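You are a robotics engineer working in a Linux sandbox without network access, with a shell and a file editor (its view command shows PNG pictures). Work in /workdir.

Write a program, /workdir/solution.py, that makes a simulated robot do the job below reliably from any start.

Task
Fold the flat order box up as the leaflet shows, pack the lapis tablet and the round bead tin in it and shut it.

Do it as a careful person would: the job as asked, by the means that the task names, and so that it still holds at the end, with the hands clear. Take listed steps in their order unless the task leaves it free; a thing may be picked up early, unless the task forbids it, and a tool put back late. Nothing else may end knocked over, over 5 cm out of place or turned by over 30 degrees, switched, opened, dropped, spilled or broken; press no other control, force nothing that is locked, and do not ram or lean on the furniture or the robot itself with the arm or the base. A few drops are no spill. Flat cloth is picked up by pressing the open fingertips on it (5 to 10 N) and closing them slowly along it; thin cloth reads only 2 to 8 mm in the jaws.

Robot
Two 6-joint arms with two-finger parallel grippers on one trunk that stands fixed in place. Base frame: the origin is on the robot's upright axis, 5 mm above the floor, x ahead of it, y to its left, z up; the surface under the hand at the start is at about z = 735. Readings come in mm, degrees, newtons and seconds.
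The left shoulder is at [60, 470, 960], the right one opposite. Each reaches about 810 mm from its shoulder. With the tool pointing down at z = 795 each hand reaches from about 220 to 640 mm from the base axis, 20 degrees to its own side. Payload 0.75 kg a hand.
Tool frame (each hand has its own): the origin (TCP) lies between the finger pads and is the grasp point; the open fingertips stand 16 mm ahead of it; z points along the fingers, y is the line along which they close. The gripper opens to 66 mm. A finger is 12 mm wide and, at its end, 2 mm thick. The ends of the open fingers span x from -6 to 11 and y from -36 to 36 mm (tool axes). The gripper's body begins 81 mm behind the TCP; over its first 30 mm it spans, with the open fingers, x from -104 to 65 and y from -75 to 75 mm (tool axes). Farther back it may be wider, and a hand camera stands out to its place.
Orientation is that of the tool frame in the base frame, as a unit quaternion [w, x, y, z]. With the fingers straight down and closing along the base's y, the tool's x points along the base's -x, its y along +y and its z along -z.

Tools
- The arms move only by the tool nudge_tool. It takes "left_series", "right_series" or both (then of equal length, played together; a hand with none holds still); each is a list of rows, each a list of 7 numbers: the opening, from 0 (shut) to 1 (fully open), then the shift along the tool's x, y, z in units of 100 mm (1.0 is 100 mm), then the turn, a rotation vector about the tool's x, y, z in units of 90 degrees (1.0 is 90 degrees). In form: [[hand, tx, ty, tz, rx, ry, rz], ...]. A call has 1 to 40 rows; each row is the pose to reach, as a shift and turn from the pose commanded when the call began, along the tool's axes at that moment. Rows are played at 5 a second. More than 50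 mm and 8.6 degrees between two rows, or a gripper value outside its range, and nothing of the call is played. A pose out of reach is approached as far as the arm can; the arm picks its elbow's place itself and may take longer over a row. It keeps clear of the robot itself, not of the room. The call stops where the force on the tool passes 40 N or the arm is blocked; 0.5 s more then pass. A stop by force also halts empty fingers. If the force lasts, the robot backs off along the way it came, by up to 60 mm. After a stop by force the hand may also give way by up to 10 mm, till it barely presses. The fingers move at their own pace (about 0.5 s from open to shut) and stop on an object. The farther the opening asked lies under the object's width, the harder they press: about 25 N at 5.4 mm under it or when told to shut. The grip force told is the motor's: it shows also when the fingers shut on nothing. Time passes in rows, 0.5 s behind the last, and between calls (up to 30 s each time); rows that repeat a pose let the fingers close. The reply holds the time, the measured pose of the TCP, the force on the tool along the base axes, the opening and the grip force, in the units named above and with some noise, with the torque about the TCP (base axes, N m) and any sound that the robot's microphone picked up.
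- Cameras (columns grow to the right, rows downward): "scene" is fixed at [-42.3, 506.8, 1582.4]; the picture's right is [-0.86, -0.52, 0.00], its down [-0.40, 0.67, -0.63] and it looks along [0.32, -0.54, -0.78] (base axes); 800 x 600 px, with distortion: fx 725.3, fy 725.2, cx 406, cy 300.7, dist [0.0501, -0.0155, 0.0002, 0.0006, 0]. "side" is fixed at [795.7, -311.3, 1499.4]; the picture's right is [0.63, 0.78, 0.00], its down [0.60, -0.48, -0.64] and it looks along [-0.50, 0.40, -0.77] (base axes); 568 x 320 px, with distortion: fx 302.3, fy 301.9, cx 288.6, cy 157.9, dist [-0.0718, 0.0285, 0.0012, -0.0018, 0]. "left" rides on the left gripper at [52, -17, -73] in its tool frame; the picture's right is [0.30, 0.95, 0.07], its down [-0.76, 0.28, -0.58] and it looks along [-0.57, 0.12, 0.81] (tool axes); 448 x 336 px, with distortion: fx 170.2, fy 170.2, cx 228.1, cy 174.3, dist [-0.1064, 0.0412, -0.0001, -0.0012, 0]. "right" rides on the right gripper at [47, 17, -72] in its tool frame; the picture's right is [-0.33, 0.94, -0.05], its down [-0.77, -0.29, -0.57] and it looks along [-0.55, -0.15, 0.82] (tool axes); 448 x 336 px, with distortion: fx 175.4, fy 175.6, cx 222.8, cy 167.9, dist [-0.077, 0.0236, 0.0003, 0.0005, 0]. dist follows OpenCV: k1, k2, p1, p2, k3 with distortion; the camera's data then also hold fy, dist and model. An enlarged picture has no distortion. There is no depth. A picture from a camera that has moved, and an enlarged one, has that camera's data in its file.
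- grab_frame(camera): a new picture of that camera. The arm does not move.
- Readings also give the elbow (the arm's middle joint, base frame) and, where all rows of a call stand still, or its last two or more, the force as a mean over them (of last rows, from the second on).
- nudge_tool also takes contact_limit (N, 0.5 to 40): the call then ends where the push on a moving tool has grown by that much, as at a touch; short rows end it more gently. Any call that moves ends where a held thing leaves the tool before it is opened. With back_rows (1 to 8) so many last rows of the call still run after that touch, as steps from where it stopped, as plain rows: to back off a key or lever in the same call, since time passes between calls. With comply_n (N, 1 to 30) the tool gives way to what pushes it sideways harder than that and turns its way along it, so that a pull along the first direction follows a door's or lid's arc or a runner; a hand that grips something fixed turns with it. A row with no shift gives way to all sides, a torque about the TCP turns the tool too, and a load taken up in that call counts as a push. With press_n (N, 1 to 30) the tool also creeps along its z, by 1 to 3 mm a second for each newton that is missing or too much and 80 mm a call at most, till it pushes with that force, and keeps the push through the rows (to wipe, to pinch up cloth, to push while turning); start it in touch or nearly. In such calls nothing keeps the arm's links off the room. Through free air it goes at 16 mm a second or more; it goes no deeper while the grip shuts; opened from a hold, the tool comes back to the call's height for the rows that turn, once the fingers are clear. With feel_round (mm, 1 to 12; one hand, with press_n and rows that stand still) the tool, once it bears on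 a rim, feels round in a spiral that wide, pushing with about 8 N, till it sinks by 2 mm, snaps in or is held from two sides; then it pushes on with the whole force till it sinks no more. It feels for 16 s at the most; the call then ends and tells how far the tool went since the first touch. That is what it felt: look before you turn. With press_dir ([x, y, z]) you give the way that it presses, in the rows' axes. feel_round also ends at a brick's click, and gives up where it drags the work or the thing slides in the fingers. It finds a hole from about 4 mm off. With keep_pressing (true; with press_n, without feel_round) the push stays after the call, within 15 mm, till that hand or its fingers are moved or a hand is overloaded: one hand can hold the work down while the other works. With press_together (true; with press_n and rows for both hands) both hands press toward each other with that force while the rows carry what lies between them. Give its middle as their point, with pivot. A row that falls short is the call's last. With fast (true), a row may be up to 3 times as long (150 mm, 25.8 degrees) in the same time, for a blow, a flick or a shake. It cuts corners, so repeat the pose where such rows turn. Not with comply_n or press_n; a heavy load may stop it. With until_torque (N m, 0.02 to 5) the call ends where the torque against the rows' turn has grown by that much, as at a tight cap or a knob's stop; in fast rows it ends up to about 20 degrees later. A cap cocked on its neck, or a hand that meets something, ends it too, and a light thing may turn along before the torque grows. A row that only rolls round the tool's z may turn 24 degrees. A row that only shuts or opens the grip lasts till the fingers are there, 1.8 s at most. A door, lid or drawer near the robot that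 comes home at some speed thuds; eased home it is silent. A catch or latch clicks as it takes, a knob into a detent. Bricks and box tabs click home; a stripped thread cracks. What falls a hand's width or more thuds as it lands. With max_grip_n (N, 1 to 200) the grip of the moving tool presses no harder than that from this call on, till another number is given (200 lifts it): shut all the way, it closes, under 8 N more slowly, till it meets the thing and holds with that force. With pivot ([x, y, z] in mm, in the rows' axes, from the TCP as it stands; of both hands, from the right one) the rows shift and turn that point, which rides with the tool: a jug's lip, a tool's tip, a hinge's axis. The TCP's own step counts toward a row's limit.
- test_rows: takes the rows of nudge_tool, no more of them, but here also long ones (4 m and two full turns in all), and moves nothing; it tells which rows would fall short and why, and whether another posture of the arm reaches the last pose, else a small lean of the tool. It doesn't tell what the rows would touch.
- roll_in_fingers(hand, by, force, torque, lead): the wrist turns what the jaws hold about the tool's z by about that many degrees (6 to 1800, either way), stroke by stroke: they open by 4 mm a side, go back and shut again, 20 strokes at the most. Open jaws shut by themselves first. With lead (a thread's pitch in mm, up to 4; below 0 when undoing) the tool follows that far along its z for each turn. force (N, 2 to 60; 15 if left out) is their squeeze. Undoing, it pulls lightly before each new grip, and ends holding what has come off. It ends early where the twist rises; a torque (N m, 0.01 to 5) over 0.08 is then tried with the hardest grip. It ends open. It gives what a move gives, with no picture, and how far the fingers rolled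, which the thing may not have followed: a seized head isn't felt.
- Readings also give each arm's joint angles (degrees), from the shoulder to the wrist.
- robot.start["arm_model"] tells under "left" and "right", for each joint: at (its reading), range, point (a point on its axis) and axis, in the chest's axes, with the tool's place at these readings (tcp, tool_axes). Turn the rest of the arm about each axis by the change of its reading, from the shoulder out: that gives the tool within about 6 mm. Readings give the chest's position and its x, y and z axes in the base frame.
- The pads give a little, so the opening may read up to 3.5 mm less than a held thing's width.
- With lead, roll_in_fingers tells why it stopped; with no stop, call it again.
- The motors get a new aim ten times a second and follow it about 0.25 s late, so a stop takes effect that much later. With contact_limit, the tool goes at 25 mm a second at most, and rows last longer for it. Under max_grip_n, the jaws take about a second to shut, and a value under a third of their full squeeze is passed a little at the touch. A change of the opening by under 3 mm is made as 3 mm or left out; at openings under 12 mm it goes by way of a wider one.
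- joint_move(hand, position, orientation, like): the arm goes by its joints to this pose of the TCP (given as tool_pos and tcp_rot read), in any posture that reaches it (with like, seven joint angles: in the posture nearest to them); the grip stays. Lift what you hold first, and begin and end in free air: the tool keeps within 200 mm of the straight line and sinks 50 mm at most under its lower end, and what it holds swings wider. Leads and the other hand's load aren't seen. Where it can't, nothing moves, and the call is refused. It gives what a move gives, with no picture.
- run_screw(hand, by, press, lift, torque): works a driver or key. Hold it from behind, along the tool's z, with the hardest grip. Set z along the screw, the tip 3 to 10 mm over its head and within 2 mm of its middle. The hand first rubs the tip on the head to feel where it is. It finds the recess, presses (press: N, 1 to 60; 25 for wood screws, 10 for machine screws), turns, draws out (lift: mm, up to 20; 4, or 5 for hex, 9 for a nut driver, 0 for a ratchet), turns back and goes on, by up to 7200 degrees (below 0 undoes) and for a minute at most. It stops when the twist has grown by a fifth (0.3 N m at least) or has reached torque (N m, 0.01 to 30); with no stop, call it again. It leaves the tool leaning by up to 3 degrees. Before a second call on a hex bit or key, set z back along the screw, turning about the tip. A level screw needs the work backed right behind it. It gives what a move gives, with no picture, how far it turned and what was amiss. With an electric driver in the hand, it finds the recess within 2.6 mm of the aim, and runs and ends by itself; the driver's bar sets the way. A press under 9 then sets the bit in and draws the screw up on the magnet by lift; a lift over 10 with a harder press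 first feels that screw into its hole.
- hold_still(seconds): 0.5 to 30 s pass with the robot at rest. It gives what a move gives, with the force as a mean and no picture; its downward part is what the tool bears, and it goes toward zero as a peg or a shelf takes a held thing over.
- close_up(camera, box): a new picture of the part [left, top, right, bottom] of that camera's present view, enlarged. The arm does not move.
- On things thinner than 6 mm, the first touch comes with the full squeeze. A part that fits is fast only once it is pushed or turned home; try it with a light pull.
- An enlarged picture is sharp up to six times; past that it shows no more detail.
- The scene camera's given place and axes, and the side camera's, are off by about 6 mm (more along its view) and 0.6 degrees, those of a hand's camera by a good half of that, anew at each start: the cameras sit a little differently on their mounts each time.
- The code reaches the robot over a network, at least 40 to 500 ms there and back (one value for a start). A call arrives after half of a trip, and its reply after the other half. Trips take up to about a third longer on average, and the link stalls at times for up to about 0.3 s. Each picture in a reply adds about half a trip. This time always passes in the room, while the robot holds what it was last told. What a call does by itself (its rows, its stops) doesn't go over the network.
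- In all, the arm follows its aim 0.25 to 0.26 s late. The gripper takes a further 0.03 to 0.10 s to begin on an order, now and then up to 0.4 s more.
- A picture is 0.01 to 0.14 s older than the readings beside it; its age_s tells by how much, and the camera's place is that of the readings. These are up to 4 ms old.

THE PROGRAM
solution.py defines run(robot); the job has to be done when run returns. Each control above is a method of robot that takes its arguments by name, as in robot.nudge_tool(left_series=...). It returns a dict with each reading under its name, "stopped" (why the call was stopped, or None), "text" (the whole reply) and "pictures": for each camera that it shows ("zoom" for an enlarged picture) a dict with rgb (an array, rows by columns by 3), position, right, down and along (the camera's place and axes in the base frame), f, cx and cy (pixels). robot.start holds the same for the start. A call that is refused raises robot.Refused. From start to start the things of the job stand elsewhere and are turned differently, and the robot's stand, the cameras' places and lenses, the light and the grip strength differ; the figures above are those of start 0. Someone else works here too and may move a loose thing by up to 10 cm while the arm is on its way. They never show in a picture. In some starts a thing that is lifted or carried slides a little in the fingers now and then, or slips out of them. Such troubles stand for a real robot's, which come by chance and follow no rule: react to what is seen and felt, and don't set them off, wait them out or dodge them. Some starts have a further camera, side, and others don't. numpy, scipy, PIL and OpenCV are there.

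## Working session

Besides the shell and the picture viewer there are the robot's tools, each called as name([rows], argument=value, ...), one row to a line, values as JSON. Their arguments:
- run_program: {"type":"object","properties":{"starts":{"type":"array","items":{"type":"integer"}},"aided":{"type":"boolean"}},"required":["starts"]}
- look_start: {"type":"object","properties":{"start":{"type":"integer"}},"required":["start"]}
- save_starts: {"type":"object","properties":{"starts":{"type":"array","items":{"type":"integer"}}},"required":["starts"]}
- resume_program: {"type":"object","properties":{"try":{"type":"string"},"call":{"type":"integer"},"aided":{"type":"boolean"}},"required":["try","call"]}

Start 0 reads:
time_s: 0.0
left_tool_pos: [417.1, 374.9, 1012.7]
left_tcp_rot: [-0.006, 0.001, 1.0, 0.002]
left_wrist_force: [0.1, 0.2, 0.4]
left_moment: [0.03, 0.01, 0.01]
left_grip_width: 66.0
left_gripper_force: 0.0
left_joint angles: [14.9, 3.0, 0.0, 95.4, 0.0, 82.3, 14.8]
left_elbow: [133.1, 450.9, 1256.2]
right_tool_pos: [289.0, 17.0, 960.5]
right_tcp_rot: [-0.003, 0.0, 1.0, -0.007]
right_wrist_force: [-0.5, -0.5, -0.3]
right_moment: [0.0, 0.02, 0.0]
right_grip_width: 66.0
right_gripper_force: 0.0
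right_joint angles: [64.8, 40.9, 0.0, 46.7, 0.0, 93.3, 64.8]
right_elbow: [163.1, -251.1, 1148.1]
chest position: [0.0, -0.2, 960.0]
chest axes: [[1.0, 0.0, 0.0], [0.0, 1.0, 0.0], [0.0, 0.0, 1.0]]
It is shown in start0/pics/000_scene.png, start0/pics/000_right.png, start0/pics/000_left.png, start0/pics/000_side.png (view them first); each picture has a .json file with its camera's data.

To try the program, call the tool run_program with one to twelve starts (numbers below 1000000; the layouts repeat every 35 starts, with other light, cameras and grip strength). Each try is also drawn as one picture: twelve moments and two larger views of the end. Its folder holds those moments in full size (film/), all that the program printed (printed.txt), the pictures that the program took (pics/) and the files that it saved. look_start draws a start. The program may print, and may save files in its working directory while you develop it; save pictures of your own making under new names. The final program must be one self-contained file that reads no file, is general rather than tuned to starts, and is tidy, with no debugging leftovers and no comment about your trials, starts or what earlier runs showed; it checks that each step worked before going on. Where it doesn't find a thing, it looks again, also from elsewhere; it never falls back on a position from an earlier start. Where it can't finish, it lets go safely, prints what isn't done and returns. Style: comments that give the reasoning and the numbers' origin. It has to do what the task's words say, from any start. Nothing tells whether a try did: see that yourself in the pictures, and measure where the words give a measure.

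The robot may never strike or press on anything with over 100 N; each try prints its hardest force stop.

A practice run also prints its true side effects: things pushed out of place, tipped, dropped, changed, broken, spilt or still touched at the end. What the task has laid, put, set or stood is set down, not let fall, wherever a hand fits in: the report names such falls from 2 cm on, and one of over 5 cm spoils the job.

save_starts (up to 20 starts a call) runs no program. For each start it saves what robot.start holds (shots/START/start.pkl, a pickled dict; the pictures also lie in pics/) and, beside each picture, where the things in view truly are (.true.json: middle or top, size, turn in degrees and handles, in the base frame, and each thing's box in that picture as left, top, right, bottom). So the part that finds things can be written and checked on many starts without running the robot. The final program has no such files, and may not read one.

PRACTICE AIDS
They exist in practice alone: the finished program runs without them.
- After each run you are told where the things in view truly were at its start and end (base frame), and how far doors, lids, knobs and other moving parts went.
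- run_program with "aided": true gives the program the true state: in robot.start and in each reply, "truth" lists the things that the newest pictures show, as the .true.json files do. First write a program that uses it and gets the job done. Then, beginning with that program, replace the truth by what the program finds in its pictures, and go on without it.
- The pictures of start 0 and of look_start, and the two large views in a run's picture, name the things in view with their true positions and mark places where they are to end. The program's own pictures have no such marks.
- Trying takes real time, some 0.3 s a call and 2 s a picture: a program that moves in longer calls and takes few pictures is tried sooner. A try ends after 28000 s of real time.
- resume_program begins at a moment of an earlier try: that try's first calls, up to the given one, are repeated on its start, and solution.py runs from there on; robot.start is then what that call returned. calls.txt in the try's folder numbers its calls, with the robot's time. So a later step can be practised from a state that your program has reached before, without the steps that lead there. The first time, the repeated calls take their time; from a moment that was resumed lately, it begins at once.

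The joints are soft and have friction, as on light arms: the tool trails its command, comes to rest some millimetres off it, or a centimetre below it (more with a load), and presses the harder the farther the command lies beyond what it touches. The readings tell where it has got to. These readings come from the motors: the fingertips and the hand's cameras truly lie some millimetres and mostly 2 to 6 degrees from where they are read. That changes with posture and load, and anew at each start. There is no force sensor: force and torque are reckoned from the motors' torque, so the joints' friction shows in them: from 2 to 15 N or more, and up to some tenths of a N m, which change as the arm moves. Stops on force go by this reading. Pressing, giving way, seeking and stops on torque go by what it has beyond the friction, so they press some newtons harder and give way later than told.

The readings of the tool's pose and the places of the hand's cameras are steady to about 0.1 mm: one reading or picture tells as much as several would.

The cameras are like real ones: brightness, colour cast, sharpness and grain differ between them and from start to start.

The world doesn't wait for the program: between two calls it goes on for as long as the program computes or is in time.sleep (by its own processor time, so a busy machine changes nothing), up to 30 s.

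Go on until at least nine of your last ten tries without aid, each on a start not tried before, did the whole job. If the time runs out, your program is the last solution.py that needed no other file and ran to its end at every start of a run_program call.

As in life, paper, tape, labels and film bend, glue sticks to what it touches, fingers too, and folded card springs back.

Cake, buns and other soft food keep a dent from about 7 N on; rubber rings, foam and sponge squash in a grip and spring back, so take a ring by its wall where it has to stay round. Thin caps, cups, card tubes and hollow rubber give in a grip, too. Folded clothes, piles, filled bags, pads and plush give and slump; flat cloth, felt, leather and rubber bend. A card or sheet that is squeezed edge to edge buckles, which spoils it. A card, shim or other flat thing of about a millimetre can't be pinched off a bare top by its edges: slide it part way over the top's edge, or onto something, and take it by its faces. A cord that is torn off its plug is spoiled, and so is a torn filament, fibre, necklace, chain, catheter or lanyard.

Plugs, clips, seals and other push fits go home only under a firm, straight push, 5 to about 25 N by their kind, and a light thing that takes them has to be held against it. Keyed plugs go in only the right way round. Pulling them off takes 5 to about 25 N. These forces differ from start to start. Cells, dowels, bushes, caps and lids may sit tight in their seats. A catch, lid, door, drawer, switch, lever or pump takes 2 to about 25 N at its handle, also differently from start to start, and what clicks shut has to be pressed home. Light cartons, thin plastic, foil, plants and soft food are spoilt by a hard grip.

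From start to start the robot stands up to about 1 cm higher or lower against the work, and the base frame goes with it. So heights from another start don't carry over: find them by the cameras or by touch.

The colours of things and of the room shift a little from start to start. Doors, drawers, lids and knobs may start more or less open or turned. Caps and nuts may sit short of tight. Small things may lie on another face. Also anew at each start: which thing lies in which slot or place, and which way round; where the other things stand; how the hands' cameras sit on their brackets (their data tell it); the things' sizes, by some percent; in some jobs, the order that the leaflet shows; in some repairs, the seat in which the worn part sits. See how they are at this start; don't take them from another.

```bash
cd /workdir; ls -laR . | head -50; cat start0/pics/*.json
```

```text
.:
total 16
drwxr-xr-x  4 agent agent 4096 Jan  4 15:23 .
drwxr-xr-x 22 root  root  4096 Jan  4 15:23 ..
drwxr-xr-x  2 agent agent 4096 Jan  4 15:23 pics
drwxr-xr-x  3 agent agent 4096 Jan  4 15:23 start0

./pics:
total 8
drwxr-xr-x 2 agent agent 4096 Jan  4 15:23 .
drwxr-xr-x 4 agent agent 4096 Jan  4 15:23 ..

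./start0:
total 12
drwxr-xr-x 3 agent agent 4096 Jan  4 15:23 .
drwxr-xr-x 4 agent agent 4096 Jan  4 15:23 ..
drwxr-xr-x 2 agent agent 4096 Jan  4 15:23 pics

./start0/pics:
total 1404
drwxr-xr-x 2 agent agent   4096 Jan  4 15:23 .
drwxr-xr-x 3 agent agent   4096 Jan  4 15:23 ..
-rw-r--r-- 1 agent agent    275 Jan  1  1970 000_left.json
-rw-r--r-- 1 agent agent 200983 Jan  1  1970 000_left.png
-rw-r--r-- 1 agent agent    272 Jan  1  1970 000_right.json
-rw-r--r-- 1 agent agent 241941 Jan  1  1970 000_right.png
-rw-r--r-- 1 agent agent    275 Jan  1  1970 000_scene.json
-rw-r--r-- 1 agent agent 662378 Jan  1  1970 000_scene.png
-rw-r--r-- 1 agent agent    274 Jan  1  1970 000_side.json
-rw-r--r-- 1 agent agent 297259 Jan  1  1970 000_side.png
{"position": [365.0, 358.8, 1086.1], "right": [-0.2992, 0.9522, -0.0611], "down": [0.7713, 0.2791, 0.572], "along": [0.5617, 0.1239, -0.818], "f": 170.2, "cx": 228.1, "cy": 174.3, "fy": 170.2, "dist": [-0.1064, 0.0412, -0.0001, -0.0012, 0], "model": "radial", "age_s": 0.018}{"position": [241.4, 35.2, 1032.7], "right": [0.3251, 0.9452, 0.0321], "down": [0.7686, -0.2839, 0.5733], "along": [0.551, -0.1617, -0.8187], "f": 175.4, "cx": 222.8, "cy": 167.9, "fy": 175.6, "dist": [-0.077, 0.0236, 0.0003, 0.0005, 0], "model": "radial", "age_s": 0.038}{"position": [-42.3, 506.8, 1582.4], "right": [-0.8557, -0.5174, 0.0], "down": [-0.4028, 0.6661, -0.6278], "along": [0.3248, -0.5372, -0.7784], "f": 725.3, "cx": 406.0, "cy": 300.7, "fy": 725.2, "dist": [0.0501, -0.0155, 0.0002, 0.0006, 0], "model": "radial", "age_s": 0.098}{"position": [795.7, -311.3, 1499.4], "right": [0.6262, 0.7797, 0.0], "down": [0.5984, -0.4806, -0.641], "along": [-0.4998, 0.4014, -0.7676], "f": 302.3, "cx": 288.6, "cy": 157.9, "fy": 301.9, "dist": [-0.0718, 0.0285, 0.0012,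 -0.0018, 0], "model": "radial", "age_s": 0.052}
```

View /workdir/start0/pics/000_scene.png

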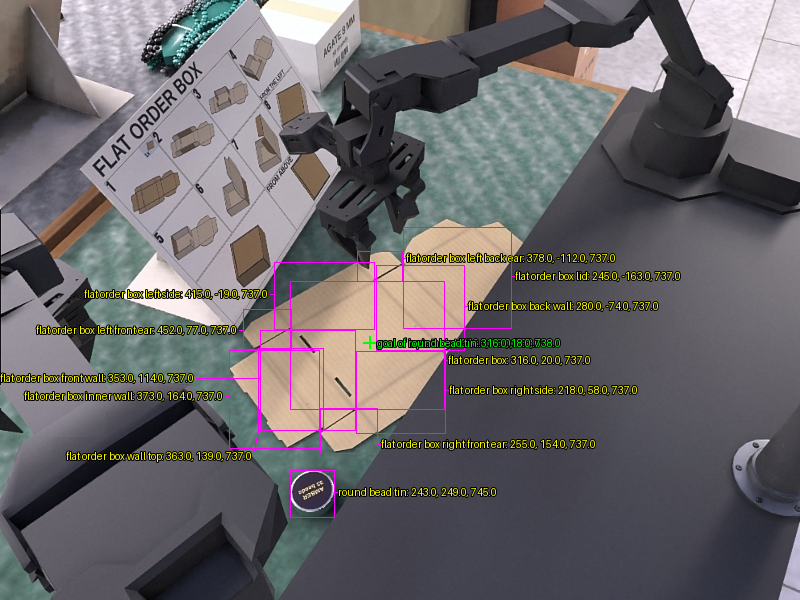

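View /workdir/start0/pics/000_right.png

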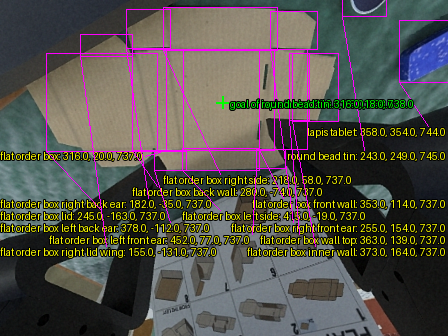

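View /workdir/start0/pics/000_left.png

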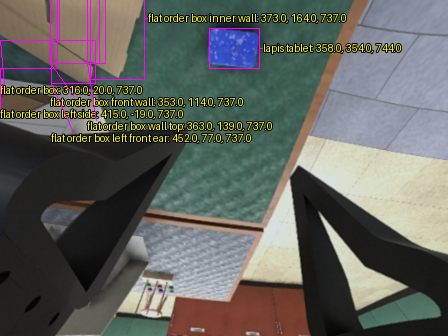

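View /workdir/start0/pics/000_side.png

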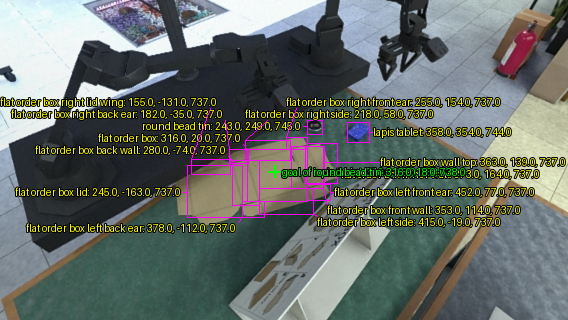

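save_starts(starts=[0,1,2,3,4,5,6,7,8,9,10,11,12,13,14,15,16,17,18,19])

```text
shots/0: start.pkl, pics/000_scene.true.json, pics/000_right.true.json, pics/000_left.true.json, pics/000_side.true.json
shots/1: start.pkl, pics/000_scene.true.json, pics/000_right.true.json, pics/000_left.true.json, pics/000_side.true.json
shots/2: start.pkl, pics/000_scene.true.json, pics/000_right.true.json, pics/000_left.true.json, pics/000_side.true.json
shots/3: start.pkl, pics/000_scene.true.json, pics/000_right.true.json, pics/000_left.true.json, pics/000_side.true.json
shots/4: start.pkl, pics/000_scene.true.json, pics/000_right.true.json, pics/000_left.true.json, pics/000_side.true.json
shots/5: start.pkl, pics/000_scene.true.json, pics/000_right.true.json, pics/000_left.true.json, pics/000_side.true.json
shots/6: start.pkl, pics/000_scene.true.json, pics/000_right.true.json, pics/000_left.true.json, pics/000_side.true.json
shots/7: start.pkl, pics/000_scene.true.json, pics/000_right.true.json, pics/000_left.true.json, pics/000_side.true.json
shots/8: start.pkl, pics/000_scene.true.json, pics/000_right.true.json, pics/000_left.true.json, pics/000_side.true.json
shots/9: start.pkl, pics/000_scene.true.json, pics/000_right.true.json, pics/000_left.true.json, pics/000_side.true.json
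shots/10: start.pkl, pics/000_scene.true.json, pics/000_right.true.json, pics/000_left.true.json, pics/000_side.true.json
shots/11: start.pkl, pics/000_scene.true.json, pics/000_right.true.json, pics/000_left.true.json, pics/000_side.true.json
shots/12: start.pkl, pics/000_scene.true.json, pics/000_right.true.json, pics/000_left.true.json, pics/000_side.true.json
shots/13: start.pkl, pics/000_scene.true.json, pics/000_right.true.json, pics/000_left.true.json, pics/000_side.true.json
shots/14: start.pkl, pics/000_scene.true.json, pics/000_right.true.json, pics/000_left.true.json, pics/000_side.true.json
shots/15: start.pkl, pics/000_scene.true.json, pics/000_right.true.json, pics/000_left.true.json, pics/000_side.true.json
shots/16: start.pkl, pics/000_scene.true.json, pics/000_right.true.json, pics/000_left.true.json, pics/000_side.true.json
shots/17: start.pkl, pics/000_scene.true.json, pics/000_right.true.json, pics/000_left.true.json, pics/000_side.true.json
shots/18: start.pkl, pics/000_scene.true.json, pics/000_right.true.json, pics/000_left.true.json, pics/000_side.true.json
shots/19: start.pkl, pics/000_scene.true.json, pics/000_right.true.json, pics/000_left.true.json, pics/000_side.true.json
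```

```bash
cd /workdir; ls -R shots | head -30; cat shots/0/pics/*scene*.true.json; nproc; free -g; python3 -c "import cv2,scipy,numpy;print(cv2.__version__,scipy.__version__,numpy.__version__)"; pip list 2>/dev/null
```

```text
shots:
0
1
10
11
12
13
14
15
16
17
18
19
2
3
4
5
6
7
8
9

shots/0:
pics
start.pkl

shots/0/pics:
000_left.json
000_left.png
000_left.true.json
{"time_s": 0.0, "things": [{"name": "flat order box", "centre": [316.0, 20.0, 737.0], "size": [163.0, 153.0, 3.0], "yaw": 159.0, "tilt": 0, "foot_top_z": [735.0, 738.0], "box": [290, 281, 444, 409]}, {"name": "lapis tablet", "centre": [358.0, 354.0, 744.0], "size": [78.0, 49.0, 18.0], "yaw": 100.0, "tilt": 0, "foot_top_z": [735.0, 753.0]}, {"name": "flat order box inside", "top": [316.0, 18.0, 738.0], "size": [136.0, 116.0], "yaw": 159.0}, {"name": "round bead tin", "centre": [243.0, 249.0, 745.0], "size": [53.0, 53.0, 19.0], "yaw": 59.0, "tilt": 0, "foot_top_z": [735.0, 754.0], "box": [290, 470, 334, 517]}, {"name": "flat order box right side", "centre": [218.0, 58.0, 737.0], "moves": "turns", "axis": [0.36, 0.93, 0.0], "pivot": [240.0, 49.0, 737.0], "now": 0.0, "shut_open": [90.0, 0.0], "box": [356, 351, 445, 433]}, {"name": "flat order box back wall", "centre": [280.0, -74.0, 737.0], "moves": "turns", "axis": [-0.93, 0.36, 0.0], "pivot": [289.0, -52.0, 737.0], "now": -0.0, "shut_open": [90.0, 0.0], "box": [376, 265, 464, 350]}, {"name": "flat order box front wall", "centre": [353.0, 114.0, 737.0], "moves": "turns", "axis": [0.93, -0.36, 0.0], "pivot": [344.0, 91.0, 737.0], "now": -0.0, "shut_open": [90.0, 0.0], "box": [260, 330, 355, 430]}, {"name": "flat order box right back ear", "centre": [182.0, -35.0, 737.0], "handles": [[178.0, -56.0, 737.0]], "moves": "turns", "axis": [-0.93, 0.36, 0.0], "pivot":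 [191.0, -10.0, 737.0], "now": 0.0, "shut_open": [90.0, 0.0]}, {"name": "flat order box left side", "centre": [415.0, -19.0, 737.0], "moves": "turns", "axis": [-0.36, -0.93, 0.0], "pivot": [392.0, -10.0, 737.0], "now": -0.0, "shut_open": [90.0, 0.0], "box": [274, 262, 374, 329]}, {"name": "flat order box right front ear", "centre": [255.0, 154.0, 737.0], "handles": [[268.0, 173.0, 737.0]], "moves": "turns", "axis": [0.93, -0.36, 0.0], "pivot": [244.0, 127.0, 737.0], "now": -0.0, "shut_open": [90.0, 0.0], "box": [320, 408, 377, 453]}, {"name": "flat order box wall top", "centre": [363.0, 139.0, 737.0], "moves": "turns", "axis": [0.93, -0.36, 0.0], "pivot": [362.0, 136.0, 737.0], "now": -0.0, "shut_open": [90.0, 0.0], "box": [258, 348, 323, 430]}, {"name": "flat order box left back ear", "centre": [378.0, -112.0, 737.0], "handles": [[362.0, -128.0, 737.0]], "moves": "turns", "axis": [-0.93, 0.36, 0.0], "pivot": [389.0, -87.0, 737.0], "now": 0.0, "shut_open": [90.0, 0.0], "box": [357, 251, 402, 281]}, {"name": "flat order box inner wall", "centre": [373.0, 164.0, 737.0], "handles": [[378.0, 179.0, 737.0]], "moves": "turns", "axis": [0.93, -0.36, 0.0], "pivot": [364.0, 142.0, 737.0], "now": 0.0, "shut_open": [90.0, 0.0], "box": [229, 350, 319, 448]}, {"name": "flat order box left front ear", "centre": [452.0, 77.0, 737.0], "handles": [[451.0, 102.0, 737.0]], "moves": "turns", "axis": [0.93, -0.36, 0.0], "pivot": [442.0, 49.0, 737.0], "now": -0.0, "shut_open": [90.0, 0.0], "box": [243, 309, 291, 349]}, {"name": "flat order box lid", "centre": [245.0, -163.0, 737.0], "moves": "turns", "axis": [-0.93, 0.36, 0.0], "pivot": [271.0, -96.0, 737.0], "now": 0.0, "shut_open": [90.0, 0.0], "box": [403, 227, 511, 328]}, {"name": "flat order box right lid wing", "centre": [155.0, -131.0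, 737.0], "handles": [[138.0, -137.0, 737.0]], "moves": "turns", "axis": [0.36, 0.93, 0.0], "pivot": [173.0, -135.0, 737.0], "now": 0.0, "shut_open": [90.0, 0.0]}]}2
               total        used        free      shared  buff/cache   available
Mem:               3           0           3           0           0           3
Swap:              0           0           0
4.12.0 1.16.1 2.3.5
```

```bash
cd /workdir; python3 -c "
import json,glob,pickle
for s in range(20):
    T={}
    for f in glob.glob(f'shots/{s}/pics/*.true.json'):
        for t in json.load(open(f))['things']:
            T[t['name']]=t
    if s==0:
        for t in T.values(): print(t)
    b=T['flat order box']; 
    print(s,b['centre'],b['size'],b['yaw'],T['flat order box inside']['size'],'| tab',T['lapis tablet']['centre'],T['lapis tablet']['size'],T['lapis tablet']['yaw'],'| tin',T['round bead tin']['centre'],T['round bead tin']['size'], len(T))
d=pickle.load(open('shots/0/start.pkl','rb'))
for k,v in d.items():
    if k!='pictures': print(k,v)
print({k:(v if k!='rgb' else v.shape) for k,v in d['pictures']['scene'].items()})
"
```

```text
{'name': 'flat order box', 'centre': [316.0, 20.0, 737.0], 'size': [163.0, 153.0, 3.0], 'yaw': 159.0, 'tilt': 0, 'foot_top_z': [735.0, 738.0], 'box': [-51, -35, 59, 40]}
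{'name': 'lapis tablet', 'centre': [358.0, 354.0, 744.0], 'size': [78.0, 49.0, 18.0], 'yaw': 100.0, 'tilt': 0, 'foot_top_z': [735.0, 753.0], 'box': [209, 28, 259, 68]}
{'name': 'flat order box inside', 'top': [316.0, 18.0, 738.0], 'size': [136.0, 116.0], 'yaw': 159.0}
{'name': 'round bead tin', 'centre': [243.0, 249.0, 745.0], 'size': [53.0, 53.0, 19.0], 'yaw': 59.0, 'tilt': 0, 'foot_top_z': [735.0, 754.0]}
{'name': 'flat order box right side', 'centre': [218.0, 58.0, 737.0], 'moves': 'turns', 'axis': [0.36, 0.93, 0.0], 'pivot': [240.0, 49.0, 737.0], 'now': 0.0, 'shut_open': [90.0, 0.0]}
{'name': 'flat order box back wall', 'centre': [280.0, -74.0, 737.0], 'moves': 'turns', 'axis': [-0.93, 0.36, 0.0], 'pivot': [289.0, -52.0, 737.0], 'now': -0.0, 'shut_open': [90.0, 0.0]}
{'name': 'flat order box front wall', 'centre': [353.0, 114.0, 737.0], 'moves': 'turns', 'axis': [0.93, -0.36, 0.0], 'pivot': [344.0, 91.0, 737.0], 'now': -0.0, 'shut_open': [90.0, 0.0], 'box': [50, -10, 99, 63]}
{'name': 'flat order box right back ear', 'centre': [182.0, -35.0, 737.0], 'handles': [[178.0, -56.0, 737.0]], 'moves': 'turns', 'axis': [-0.93, 0.36, 0.0], 'pivot': [191.0, -10.0, 737.0], 'now': 0.0, 'shut_open': [90.0, 0.0]}
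{'name': 'flat order box left side', 'centre': [415.0, -19.0, 737.0], 'moves': 'turns', 'axis': [-0.36, -0.93, 0.0], 'pivot': [392.0, -10.0, 737.0], 'now': -0.0, 'shut_open': [90.0, 0.0], 'box': [-56, -37, 57, 68]}
{'name': 'flat order box right front ear', 'centre': [255.0, 154.0, 737.0], 'handles': [[268.0, 173.0, 737.0]], 'moves': 'turns', 'axis': [0.93, -0.36, 0.0], 'pivot': [244.0, 127.0, 737.0], 'now': -0.0, 'shut_open': [90.0, 0.0]}
{'name': 'flat order box wall top', 'centre': [363.0, 139.0, 737.0], 'moves': 'turns', 'axis': [0.93, -0.36, 0.0], 'pivot': [362.0, 136.0, 737.0], 'now': -0.0, 'shut_open': [90.0, 0.0], 'box': [87, -5, 105, 63]}
{'name': 'flat order box left back ear', 'centre': [378.0, -112.0, 737.0], 'handles': [[362.0, -128.0, 737.0]], 'moves': 'turns', 'axis': [-0.93, 0.36, 0.0], 'pivot': [389.0, -87.0, 737.0], 'now': 0.0, 'shut_open': [90.0, 0.0]}
{'name': 'flat order box inner wall', 'centre': [373.0, 164.0, 737.0], 'handles': [[378.0, 179.0, 737.0]], 'moves': 'turns', 'axis': [0.93, -0.36, 0.0], 'pivot': [364.0, 142.0, 737.0], 'now': 0.0, 'shut_open': [90.0, 0.0], 'box': [90, -4, 144, 79]}
{'name': 'flat order box left front ear', 'centre': [452.0, 77.0, 737.0], 'handles': [[451.0, 102.0, 737.0]], 'moves': 'turns', 'axis': [0.93, -0.36, 0.0], 'pivot': [442.0, 49.0, 737.0], 'now': -0.0, 'shut_open': [90.0, 0.0], 'box': [51, 40, 95, 83]}
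{'name': 'flat order box lid', 'centre': [245.0, -163.0, 737.0], 'moves': 'turns', 'axis': [-0.93, 0.36, 0.0], 'pivot': [271.0, -96.0, 737.0], 'now': 0.0, 'shut_open': [90.0, 0.0]}
{'name': 'flat order box right lid wing', 'centre': [155.0, -131.0, 737.0], 'handles': [[138.0, -137.0, 737.0]], 'moves': 'turns', 'axis': [0.36, 0.93, 0.0], 'pivot': [173.0, -135.0, 737.0], 'now': 0.0, 'shut_open': [90.0, 0.0]}
0 [316.0, 20.0, 737.0] [163.0, 153.0, 3.0] 159.0 [136.0, 116.0] | tab [358.0, 354.0, 744.0] [78.0, 49.0, 18.0] 100.0 | tin [243.0, 249.0, 745.0] [53.0, 53.0, 19.0] 16
1 [481.0, -258.0, 739.0] [163.0, 153.0, 3.0] 162.0 [136.0, 116.0] | tab [558.0, -57.0, 746.0] [78.0, 49.0, 16.0] -32.0 | tin [342.0, 140.0, 746.0] [55.0, 55.0, 17.0] 16
2 [454.0, 14.0, 742.0] [163.0, 153.0, 3.0] -178.0 [136.0, 116.0] | tab [308.0, 241.0, 749.0] [74.0, 47.0, 16.0] -86.0 | tin [436.0, 270.0, 749.0] [53.0, 53.0, 18.0] 16
3 [468.0, -221.0, 751.0] [163.0, 153.0, 3.0] 146.0 [136.0, 116.0] | tab [392.0, 131.0, 758.0] [76.0, 48.0, 16.0] 170.0 | tin [287.0, 61.0, 759.0] [56.0, 56.0, 19.0] 16
4 [422.0, -75.0, 746.0] [163.0, 153.0, 3.0] 166.0 [136.0, 116.0] | tab [419.0, 185.0, 754.0] [81.0, 51.0, 18.0] 24.0 | tin [334.0, 125.0, 754.0] [53.0, 53.0, 18.0] 16
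5 [381.0, -269.0, 745.0] [163.0, 153.0, 3.0] -179.0 [136.0, 116.0] | tab [438.0, 49.0, 752.0] [72.0, 45.0, 17.0] 157.0 | tin [345.0, 101.0, 753.0] [49.0, 49.0, 19.0] 16
6 [462.0, -202.0, 735.0] [163.0, 153.0, 3.0] 161.0 [136.0, 116.0] | tab [369.0, 16.0, 742.0] [71.0, 45.0, 17.0] 127.0 | tin [537.0, 65.0, 742.0] [55.0, 55.0, 18.0] 16
7 [391.0, -75.0, 736.0] [163.0, 153.0, 3.0] 173.0 [136.0, 116.0] | tab [486.0, 283.0, 742.0] [77.0, 49.0, 16.0] 86.0 | tin [370.0, 200.0, 743.0] [56.0, 56.0, 18.0] 16
8 [305.0, -256.0, 740.0] [163.0, 153.0, 3.0] 176.0 [136.0, 116.0] | tab [366.0, 41.0, 747.0] [76.0, 48.0, 17.0] -147.0 | tin [520.0, 28.0, 748.0] [51.0, 51.0, 19.0] 16
9 [417.0, 31.0, 750.0] [163.0, 153.0, 3.0] -165.0 [136.0, 116.0] | tab [358.0, 269.0, 757.0] [77.0, 48.0, 16.0] 155.0 | tin [311.0, 345.0, 757.0] [56.0, 56.0, 17.0] 16
10 [336.0, -86.0, 742.0] [163.0, 153.0, 3.0] 166.0 [136.0, 116.0] | tab [511.0, 225.0, 748.0] [78.0, 49.0, 16.0] -22.0 | tin [343.0, 163.0, 749.0] [55.0, 55.0, 17.0] 16
11 [486.0, -186.0, 741.0] [163.0, 153.0, 3.0] 173.0 [136.0, 116.0] | tab [602.0, 97.0, 747.0] [76.0, 48.0, 17.0] -120.0 | tin [467.0, 156.0, 748.0] [52.0, 52.0, 18.0] 16
12 [334.0, -12.0, 748.0] [163.0, 153.0, 3.0] 150.0 [136.0, 116.0] | tab [346.0, 226.0, 755.0] [80.0, 50.0, 18.0] 130.0 | tin [454.0, 250.0, 755.0] [51.0, 51.0, 17.0] 16
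13 [329.0, -47.0, 734.0] [163.0, 153.0, 3.0] 134.0 [136.0, 116.0] | tab [371.0, 180.0, 742.0] [72.0, 45.0, 18.0] 76.0 | tin [245.0, 172.0, 742.0] [50.0, 50.0, 19.0] 16
14 [473.0, -55.0, 750.0] [163.0, 153.0, 3.0] -159.0 [136.0, 116.0] | tab [364.0, 221.0, 756.0] [74.0, 47.0, 16.0] 82.0 | tin [405.0, 351.0, 758.0] [49.0, 49.0, 18.0] 16
15 [426.0, -216.0, 747.0] [163.0, 153.0, 3.0] -164.0 [136.0, 116.0] | tab [541.0, 58.0, 753.0] [79.0, 50.0, 16.0] -51.0 | tin [304.0, 21.0, 755.0] [53.0, 53.0, 19.0] 16
16 [427.0, -49.0, 750.0] [163.0, 153.0, 3.0] 161.0 [136.0, 116.0] | tab [497.0, 169.0, 757.0] [82.0, 52.0, 17.0] -121.0 | tin [468.0, 249.0, 758.0] [57.0, 57.0, 19.0] 16
17 [386.0, -225.0, 747.0] [163.0, 153.0, 3.0] -151.0 [136.0, 116.0] | tab [599.0, 21.0, 753.0] [71.0, 45.0, 16.0] -34.0 | tin [411.0, 29.0, 754.0] [50.0, 50.0, 18.0] 16
18 [345.0, -145.0, 749.0] [163.0, 153.0, 3.0] -173.0 [136.0, 116.0] | tab [412.0, 87.0, 756.0] [73.0, 46.0, 17.0] -65.0 | tin [412.0, 251.0, 756.0] [50.0, 50.0, 17.0] 16
19 [390.0, -166.0, 732.0] [163.0, 153.0, 3.0] -177.0 [136.0, 116.0] | tab [496.0, 13.0, 740.0] [77.0, 48.0, 18.0] 144.0 | tin [283.0, 75.0, 740.0] [56.0, 56.0, 19.0] 16
stopped None
text time_s: 0.0
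left_tool_pos: [417.1, 374.9, 1012.7]
left_tcp_rot: [-0.006, 0.001, 1.0, 0.002]
left_wrist_force: [0.1, 0.2, 0.4]
left_moment: [0.03, 0.01, 0.01]
left_grip_width: 66.0
left_gripper_force: 0.0
left_joint angles: [14.9, 3.0, 0.0, 95.4, 0.0, 82.3, 14.8]
left_elbow: [133.1, 450.9, 1256.2]
right_tool_pos: [289.0, 17.0, 960.5]
right_tcp_rot: [-0.003, 0.0, 1.0, -0.007]
right_wrist_force: [-0.5, -0.5, -0.3]
right_moment: [0.0, 0.02, 0.0]
right_grip_width: 66.0
right_gripper_force: 0.0
right_joint angles: [64.8, 40.9, 0.0, 46.7, 0.0, 93.3, 64.8]
right_elbow: [163.1, -251.1, 1148.1]
chest position: [0.0, -0.2, 960.0]
chest axes: [[1.0, 0.0, 0.0], [0.0, 1.0, 0.0], [0.0, 0.0, 1.0]]
time_s 0.0
left_tool_pos [417.1, 374.9, 1012.7]
left_tcp_rot [-0.006, 0.001, 1.0, 0.002]
left_wrist_force [0.1, 0.2, 0.4]
left_moment [0.03, 0.01, 0.01]
left_grip_width 66.0
left_gripper_force 0.0
left_joint angles [14.9, 3.0, 0.0, 95.4, 0.0, 82.3, 14.8]
left_elbow [133.1, 450.9, 1256.2]
right_tool_pos [289.0, 17.0, 960.5]
right_tcp_rot [-0.003, 0.0, 1.0, -0.007]
right_wrist_force [-0.5, -0.5, -0.3]
right_moment [0.0, 0.02, 0.0]
right_grip_width 66.0
right_gripper_force 0.0
right_joint angles [64.8, 40.9, 0.0, 46.7, 0.0, 93.3, 64.8]
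right_elbow [163.1, -251.1, 1148.1]
chest position [0.0, -0.2, 960.0]
chest axes [[1.0, 0.0, 0.0], [0.0, 1.0, 0.0], [0.0, 0.0, 1.0]]
arm_model {'left': {'at': [14.93, 3.03, 0.0, 95.41, -0.03, 82.34, 14.83], 'range': [[-175.0, 175.0], [-104.0, 70.0], [0.0, 0.0], [2.0, 178.0], [-175.0, 175.0], [-105.0, 126.0], [-175.0, 175.0]], 'point': [[60.0, 470.0, -48.1], [60.0, 470.0, 0.0], [60.0, 470.0, 0.0], [132.8, 450.6, 296.4], [324.0, 399.6, 267.1], [419.5, 374.2, 252.4], [418.2, 374.6, 147.7]], 'axis': [[0.0, 0.0, -1.0], [0.2576, 0.9663, 0.0], [0.0, 0.0, 0.0], [0.2576, 0.9663, 0.0], [-0.9558, 0.2548, 0.1467], [0.2577, 0.9662, 0.0005], [0.0131, -0.004, 0.9999]], 'slides': [False, False, False, False, False, False, False], 'tcp': [417.0, 375.0, 52.7], 'tool_axes': [[-0.9999, 0.0009, 0.0123], [0.001, 1.0, 0.004], [-0.0123, 0.004, -0.9999]]}, 'right': {'at': [64.83, 40.94, 0.0, 46.66, -0.01, 93.33, 64.83], 'range': [[-175.0, 175.0], [-104.0, 70.0], [0.0, 0.0], [2.0, 178.0], [-175.0, 175.0], [-105.0, 126.0], [-175.0, 175.0]], 'point': [[60.0, -470.0, -48.0], [60.0, -470.0, 0.0], [60.0, -470.0, 0.0], [162.7, -251.4, 187.6], [247.7, -70.5, 196.0], [290.2, 19.9, 200.2], [289.5, 18.4, 95.5]], 'axis': [[0.0, 0.0, 1.0], [-0.9051, 0.4253, 0.0], [0.0, 0.0, 0.0], [-0.9051, 0.4253, 0.0], [0.4249, 0.9043, 0.042], [-0.9051, 0.4253, -0.0001], [-0.0068, -0.0147, -0.9999]], 'slides': [False, False, False, False, False, False, False], 'tcp': [288.9, 17.0, 0.5], 'tool_axes': [[-1.0, 0.0008, 0.006], [0.0008, 0.9999, -0.0147], [-0.006, -0.0147, -0.9999]]}}
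{'position': array([ -42.3,  506.8, 1582.4]), 'right': array([-0.8557, -0.5174,  0.    ]), 'down': array([-0.4028,  0.6661, -0.6278]), 'along': array([ 0.3248, -0.5372, -0.7784]), 'f': 725.3, 'cx': 406.0, 'cy': 300.7, 'fy': 725.2, 'dist': array([ 0.0501, -0.0155,  0.0002,  0.0006,  0.    ]), 'model': 'radial', 'age_s': 0.098, 'rgb': (600, 800, 3)}
```

View /workdir/shots/0/pics/000_scene.png

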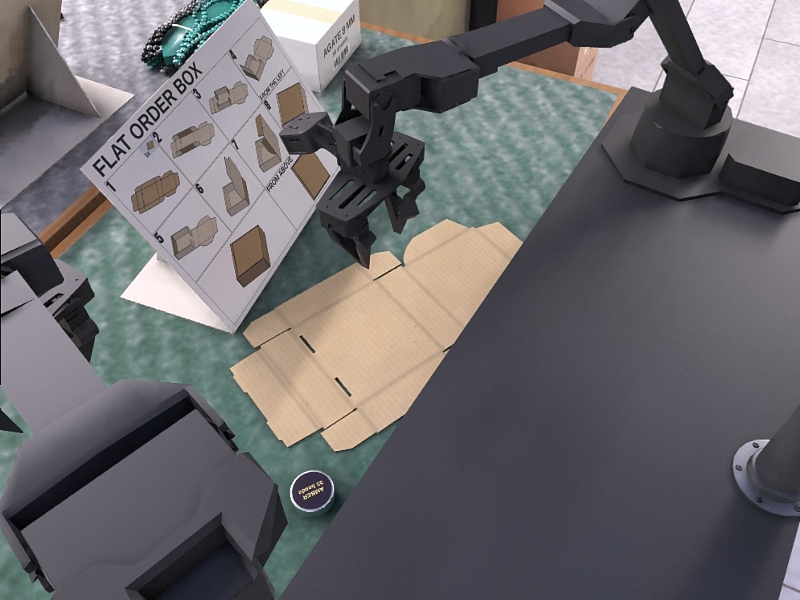

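```bash
cd /workdir; mkdir -p tmp; cat > mont.py <<'E'
import sys,cv2,numpy as np
def mont(files,out,cols=3,w=640,labels=None):
    ims=[]
    for i,f in enumerate(files):
        im=cv2.imread(f) if isinstance(f,str) else f
        h=int(im.shape[0]*w/im.shape[1]); im=cv2.resize(im,(w,h),interpolation=cv2.INTER_AREA if w<im.shape[1] else cv2.INTER_CUBIC)
        lab=labels[i] if labels else (f[-28:] if isinstance(f,str) else str(i))
        cv2.putText(im,lab,(4,14),0,0.45,(0,255,255),1)
        ims.append(im)
    h=max(i.shape[0] for i in ims)
    ims=[np.pad(i,((0,h-i.shape[0]),(0,0),(0,0))) for i in ims]
    while len(ims)%cols: ims.append(np.zeros_like(ims[0]))
    cv2.imwrite(out,np.vstack([np.hstack(ims[i:i+cols]) for i in range(0,len(ims),cols)]))
if __name__=='__main__':
    mont(sys.argv[4:],sys.argv[1],int(sys.argv[2]),int(sys.argv[3]))
E
python3 mont.py tmp/m.jpg 4 480 shots/{1,2,3,4,5,6,8,9,11,13,14,17}/pics/000_scene.png
cat > solution.py <<'E'
import numpy as np
def run(robot):
    r=robot.nudge_tool(right_series=[[1,0,-0.4*i,0,0,0,0] for i in range(1,10)])
    print(r['text']); print(r.keys(), r['pictures'].keys())
    robot.grab_frame(camera='scene')
    robot.close_up(camera='scene',box=[70,0,400,340])
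    robot.close_up(camera='scene',box=[100,110,240,220])
    robot.close_up(camera='scene',box=[180,20,320,125])
    robot.close_up(camera='scene',box=[150,180,290,300])
    robot.close_up(camera='scene',box=[200,80,340,220])
    robot.close_up(camera='scene',box=[220,200,540,460])
E
```

```text
(no output)
```

View /workdir/tmp/m.jpg

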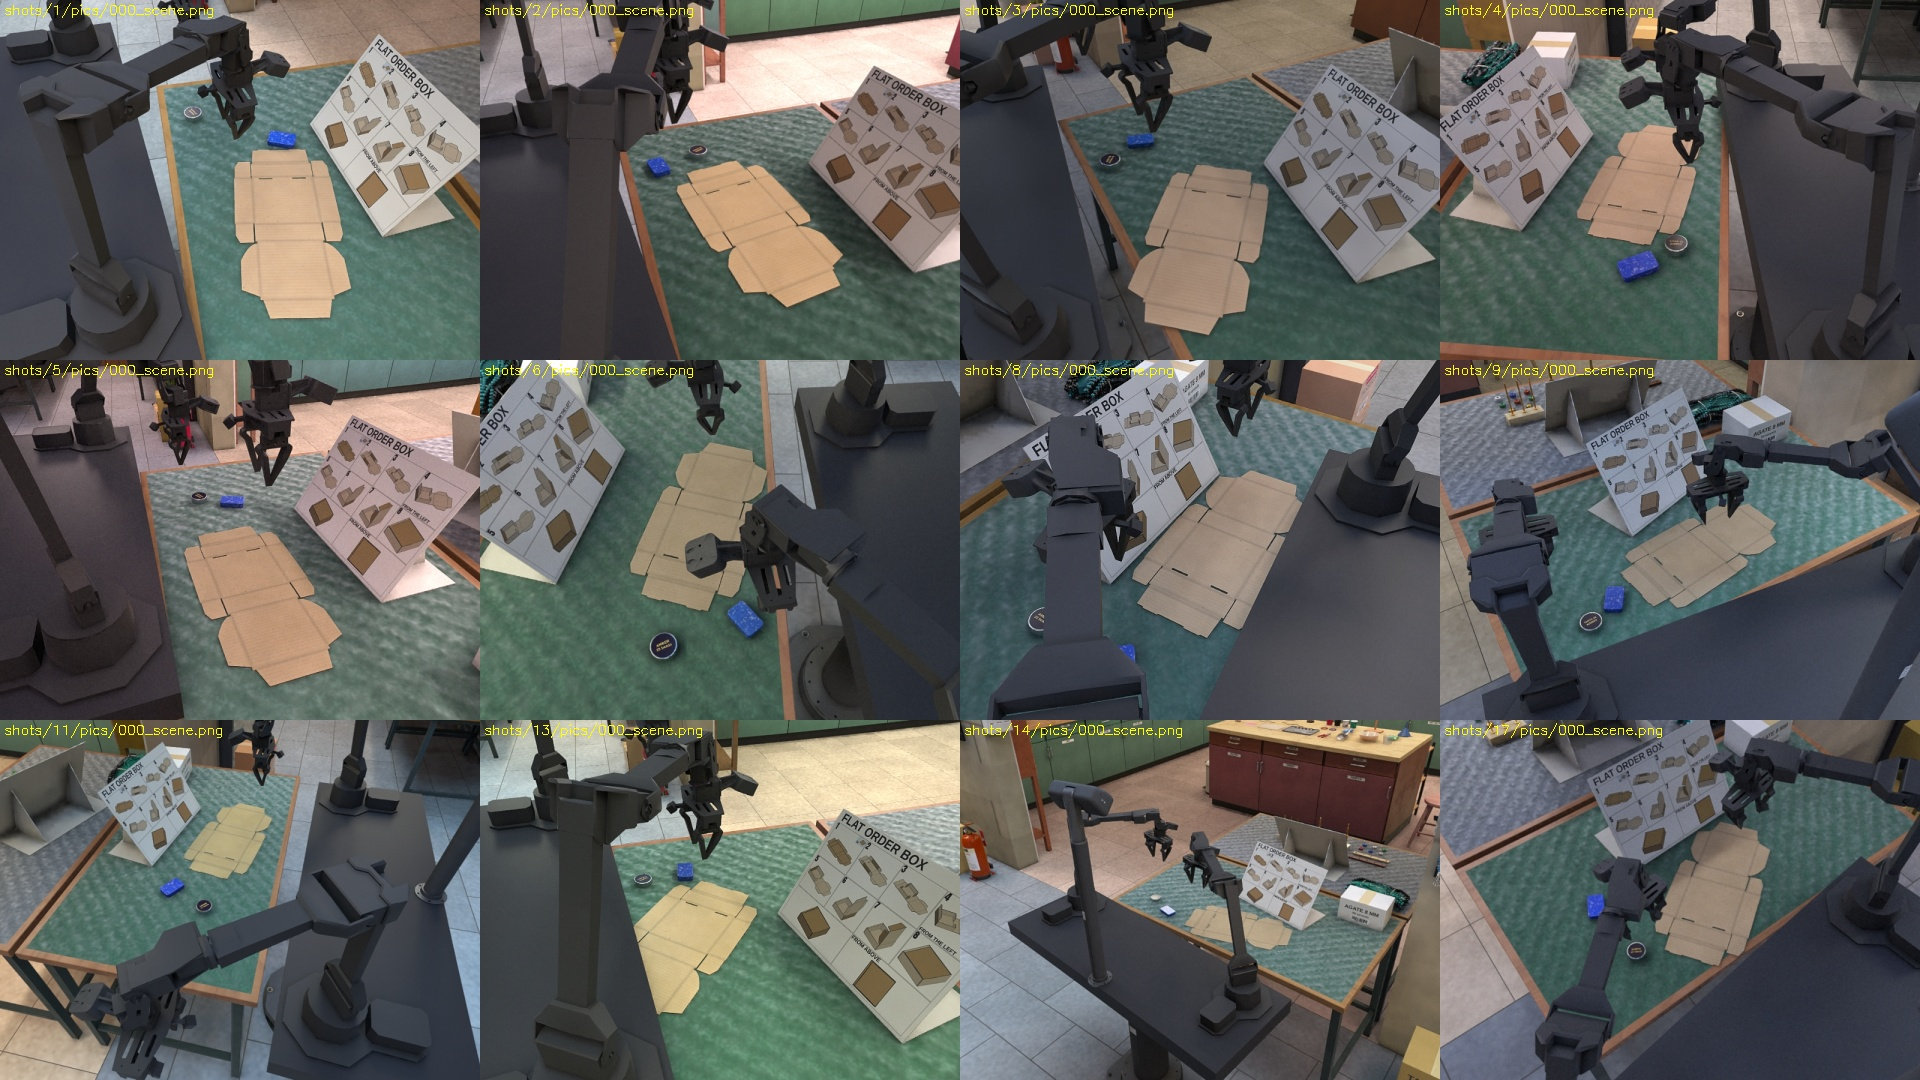

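run_program(starts=[0], aided=true)

```text
start 0: the program ran to its end; ended at 4 s after 8 calls; force stops 0; side effects: none; picture: runs/002_start0/film.png
truly, at the start (base frame, mm): flat order box middle [316.0, 20.0, 737.0], turned 159.0 degrees; lapis tablet middle [358.0, 354.0, 744.0], turned 100.0 degrees; flat order box inside top [316.0, 18.0, 738.0], turned 159.0 degrees; round bead tin middle [243.0, 249.0, 745.0], turned 59.0 degrees; flat order box right side middle [218.0, 58.0, 737.0], turned to 0.0 degrees (shut 90.0, open 0.0); flat order box back wall middle [280.0, -74.0, 737.0], turned to -0.0 degrees (shut 90.0, open 0.0); flat order box front wall middle [353.0, 114.0, 737.0], turned to -0.0 degrees (shut 90.0, open 0.0); flat order box right back ear middle [182.0, -35.0, 737.0], turned to 0.0 degrees (shut 90.0, open 0.0); flat order box left side middle [415.0, -19.0, 737.0], turned to -0.0 degrees (shut 90.0, open 0.0); flat order box right front ear middle [255.0, 154.0, 737.0], turned to -0.0 degrees (shut 90.0, open 0.0); flat order box wall top middle [363.0, 139.0, 737.0], turned to -0.0 degrees (shut 90.0, open 0.0); flat order box left back ear middle [378.0, -112.0, 737.0], turned to 0.0 degrees (shut 90.0, open 0.0); flat order box inner wall middle [373.0, 164.0, 737.0], turned to 0.0 degrees (shut 90.0, open 0.0); flat order box left front ear middle [452.0, 77.0, 737.0], turned to -0.0 degrees (shut 90.0, open 0.0); flat order box lid middle [245.0, -163.0, 737.0], turned to 0.0 degrees (shut 90.0, open 0.0); flat order box right lid wing middle [155.0, -131.0, 737.0], turned to 0.0 degrees (shut 90.0, open 0.0)
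truly, at the end (base frame, mm): flat order box middle [316.0, 20.0, 737.0], turned 159.0 degrees; lapis tablet middle [358.0, 354.0, 744.0], turned 100.0 degrees; flat order box inside top [316.0, 18.0, 738.0], turned 159.0 degrees; round bead tin middle [243.0, 249.0, 745.0], turned 59.0 degrees; flat order box lid flap middle [212.0, -248.0, 737.0], turned to 0.0 degrees (shut 90.0, open 0.0); flat order box left lid wing middle [333.0, -201.0, 737.0], turned to 0.0 degrees (shut 90.0, open 0.0); flat order box lid middle [245.0, -163.0, 737.0], turned to 0.0 degrees (shut 90.0, open 0.0); flat order box left back ear middle [378.0, -112.0, 737.0], turned to 0.0 degrees (shut 90.0, open 0.0); flat order box right lid wing middle [155.0, -131.0, 737.0], turned to 0.0 degrees (shut 90.0, open 0.0); flat order box back wall middle [280.0, -74.0, 737.0], turned to -0.0 degrees (shut 90.0, open 0.0); flat order box inner wall middle [373.0, 164.0, 737.0], turned to 0.0 degrees (shut 90.0, open 0.0); flat order box wall top middle [363.0, 139.0, 737.0], turned to -0.0 degrees (shut 90.0, open 0.0); flat order box front wall middle [353.0, 114.0, 737.0], turned to -0.0 degrees (shut 90.0, open 0.0); flat order box right front ear middle [255.0, 154.0, 737.0], turned to -0.0 degrees (shut 90.0, open 0.0); flat order box right back ear middle [182.0, -35.0, 737.0], turned to 0.0 degrees (shut 90.0, open 0.0); flat order box left front ear middle [452.0, 77.0, 737.0], turned to -0.0 degrees (shut 90.0, open 0.0)
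truly, parts that move: flat order box right side turns from 90 (shut) to 0 (open) degrees: 0 at the start, 0 to 0 on the way, 0 at the end; flat order box back wall turns from 90 (shut) to 0 (open) degrees: -0 at the start, -0 to -0 on the way, -0 at the end; flat order box front wall turns from 90 (shut) to 0 (open) degrees: -0 at the start, -0 to -0 on the way, -0 at the end; flat order box right back ear turns from 90 (shut) to 0 (open) degrees: 0 at the start, 0 to 0 on the way, 0 at the end; flat order box left side turns from 90 (shut) to 0 (open) degrees: -0 at the start, -0 to -0 on the way, -0 at the end; flat order box right front ear turns from 90 (shut) to 0 (open) degrees: -0 at the start, -0 to -0 on the way, -0 at the end; flat order box wall top turns from 90 (shut) to 0 (open) degrees: -0 at the start, -0 to -0 on the way, -0 at the end; flat order box left back ear turns from 90 (shut) to 0 (open) degrees: 0 at the start, 0 to 0 on the way, 0 at the end
time_s: 2.4
left_tool_pos: [417.3, 375.4, 1012.7]
left_tcp_rot: [-0.006, 0.001, 1.0, 0.003]
left_wrist_force: [0.9, -0.5, 1.2]
left_moment: [0.02, 0.1, -0.06]
left_grip_width: 66.0
left_gripper_force: 0.1
left_joint angles: [14.9, 3.0, 0.0, 95.4, -0.1, 82.3, 14.8]
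left_elbow: [133.1, 450.9, 1256.2]
right_tool_pos: [288.7, -339.6, 963.3]
right_tcp_rot: [-0.009, -0.002, 1.0, -0.004]
right_wrist_force: [4.3, 3.1, 0.9]
right_moment: [-0.07, 0.09, 0.01]
right_grip_width: 66.0
right_gripper_force: 0.0
right_joint angles: [29.6, -14.0, 0.0, 124.0, 0.1, 71.1, 29.4]
right_elbow: [46.9, -476.9, 1265.2]
right joints allow a turn about the tool's z of: [140.0, -200.0]
chest position: [0.0, -0.2, 960.0]
chest axes: [[1.0, 0.0, 0.0], [0.0, 1.0, 0.0], [0.0, 0.0, 1.0]]
dict_keys(['stopped', 'text', 'time_s', 'left_tool_pos', 'left_tcp_rot', 'left_wrist_force', 'left_moment', 'left_grip_width', 'left_gripper_force', 'left_joint angles', 'left_elbow', 'right_tool_pos', 'right_tcp_rot', 'right_wrist_force', 'right_moment', 'right_grip_width', 'right_gripper_force', 'right_joint angles', 'right_elbow', "right joints allow a turn about the tool's z of", 'chest position', 'chest axes', 'truth', 'pictures']) dict_keys([])
```

```bash
cd /workdir; ls runs/002_start0 runs/002_start0/*/; cat runs/002_start0/calls.txt; python3 -c "
import cv2,glob
for f in sorted(glob.glob('runs/002_start0/*/*.png')+glob.glob('runs/002_start0/*.png')): print(f,cv2.imread(f).shape)"; python3 mont.py tmp/m.jpg 2 900 runs/002_start0/pics/00[4-7]*.png
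```

```text
runs/002_start0:
calls.txt
film
film.png
pics
printed.txt
solution.py

runs/002_start0/film/:
00_0s.png
01_0s.png
02_0s.png
03_3s.png
04_3s.png
05_3s.png
06_3s.png
07_3s.png
08_3s.png
09_4s.png
10_4s.png
11_4s.png

runs/002_start0/pics/:
000_left.json
000_left.png
000_right.json
000_right.png
000_scene.json
000_scene.png
000_side.json
000_side.png
002_scene.json
002_scene.png
003_zoom.json
003_zoom.png
004_zoom.json
004_zoom.png
005_zoom.json
005_zoom.png
006_zoom.json
006_zoom.png
007_zoom.json
007_zoom.png
008_zoom.json
008_zoom.png
1 2.4 s nudge_tool
2 2.5 s grab_frame
3 2.7 s close_up
4 2.9 s close_up
5 3.1 s close_up
6 3.4 s close_up
7 3.6 s close_up
8 3.8 s close_up
runs/002_start0/film.png (1000, 1280, 3)
runs/002_start0/film/00_0s.png (400, 640, 3)
runs/002_start0/film/01_0s.png (400, 640, 3)
runs/002_start0/film/02_0s.png (400, 640, 3)
runs/002_start0/film/03_3s.png (400, 640, 3)
runs/002_start0/film/04_3s.png (400, 640, 3)
runs/002_start0/film/05_3s.png (400, 640, 3)
runs/002_start0/film/06_3s.png (400, 640, 3)
runs/002_start0/film/07_3s.png (400, 640, 3)
runs/002_start0/film/08_3s.png (400, 640, 3)
runs/002_start0/film/09_4s.png (400, 640, 3)
runs/002_start0/film/10_4s.png (400, 640, 3)
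runs/002_start0/film/11_4s.png (400, 640, 3)
runs/002_start0/pics/000_left.png (336, 448, 3)
runs/002_start0/pics/000_right.png (336, 448, 3)
runs/002_start0/pics/000_scene.png (600, 800, 3)
runs/002_start0/pics/000_side.png (320, 568, 3)
runs/002_start0/pics/002_scene.png (600, 800, 3)
runs/002_start0/pics/003_zoom.png (602, 800, 3)
runs/002_start0/pics/004_zoom.png (602, 800, 3)
runs/002_start0/pics/005_zoom.png (602, 800, 3)
runs/002_start0/pics/006_zoom.png (602, 800, 3)
runs/002_start0/pics/007_zoom.png (602, 800, 3)
runs/002_start0/pics/008_zoom.png (602, 800, 3)
```

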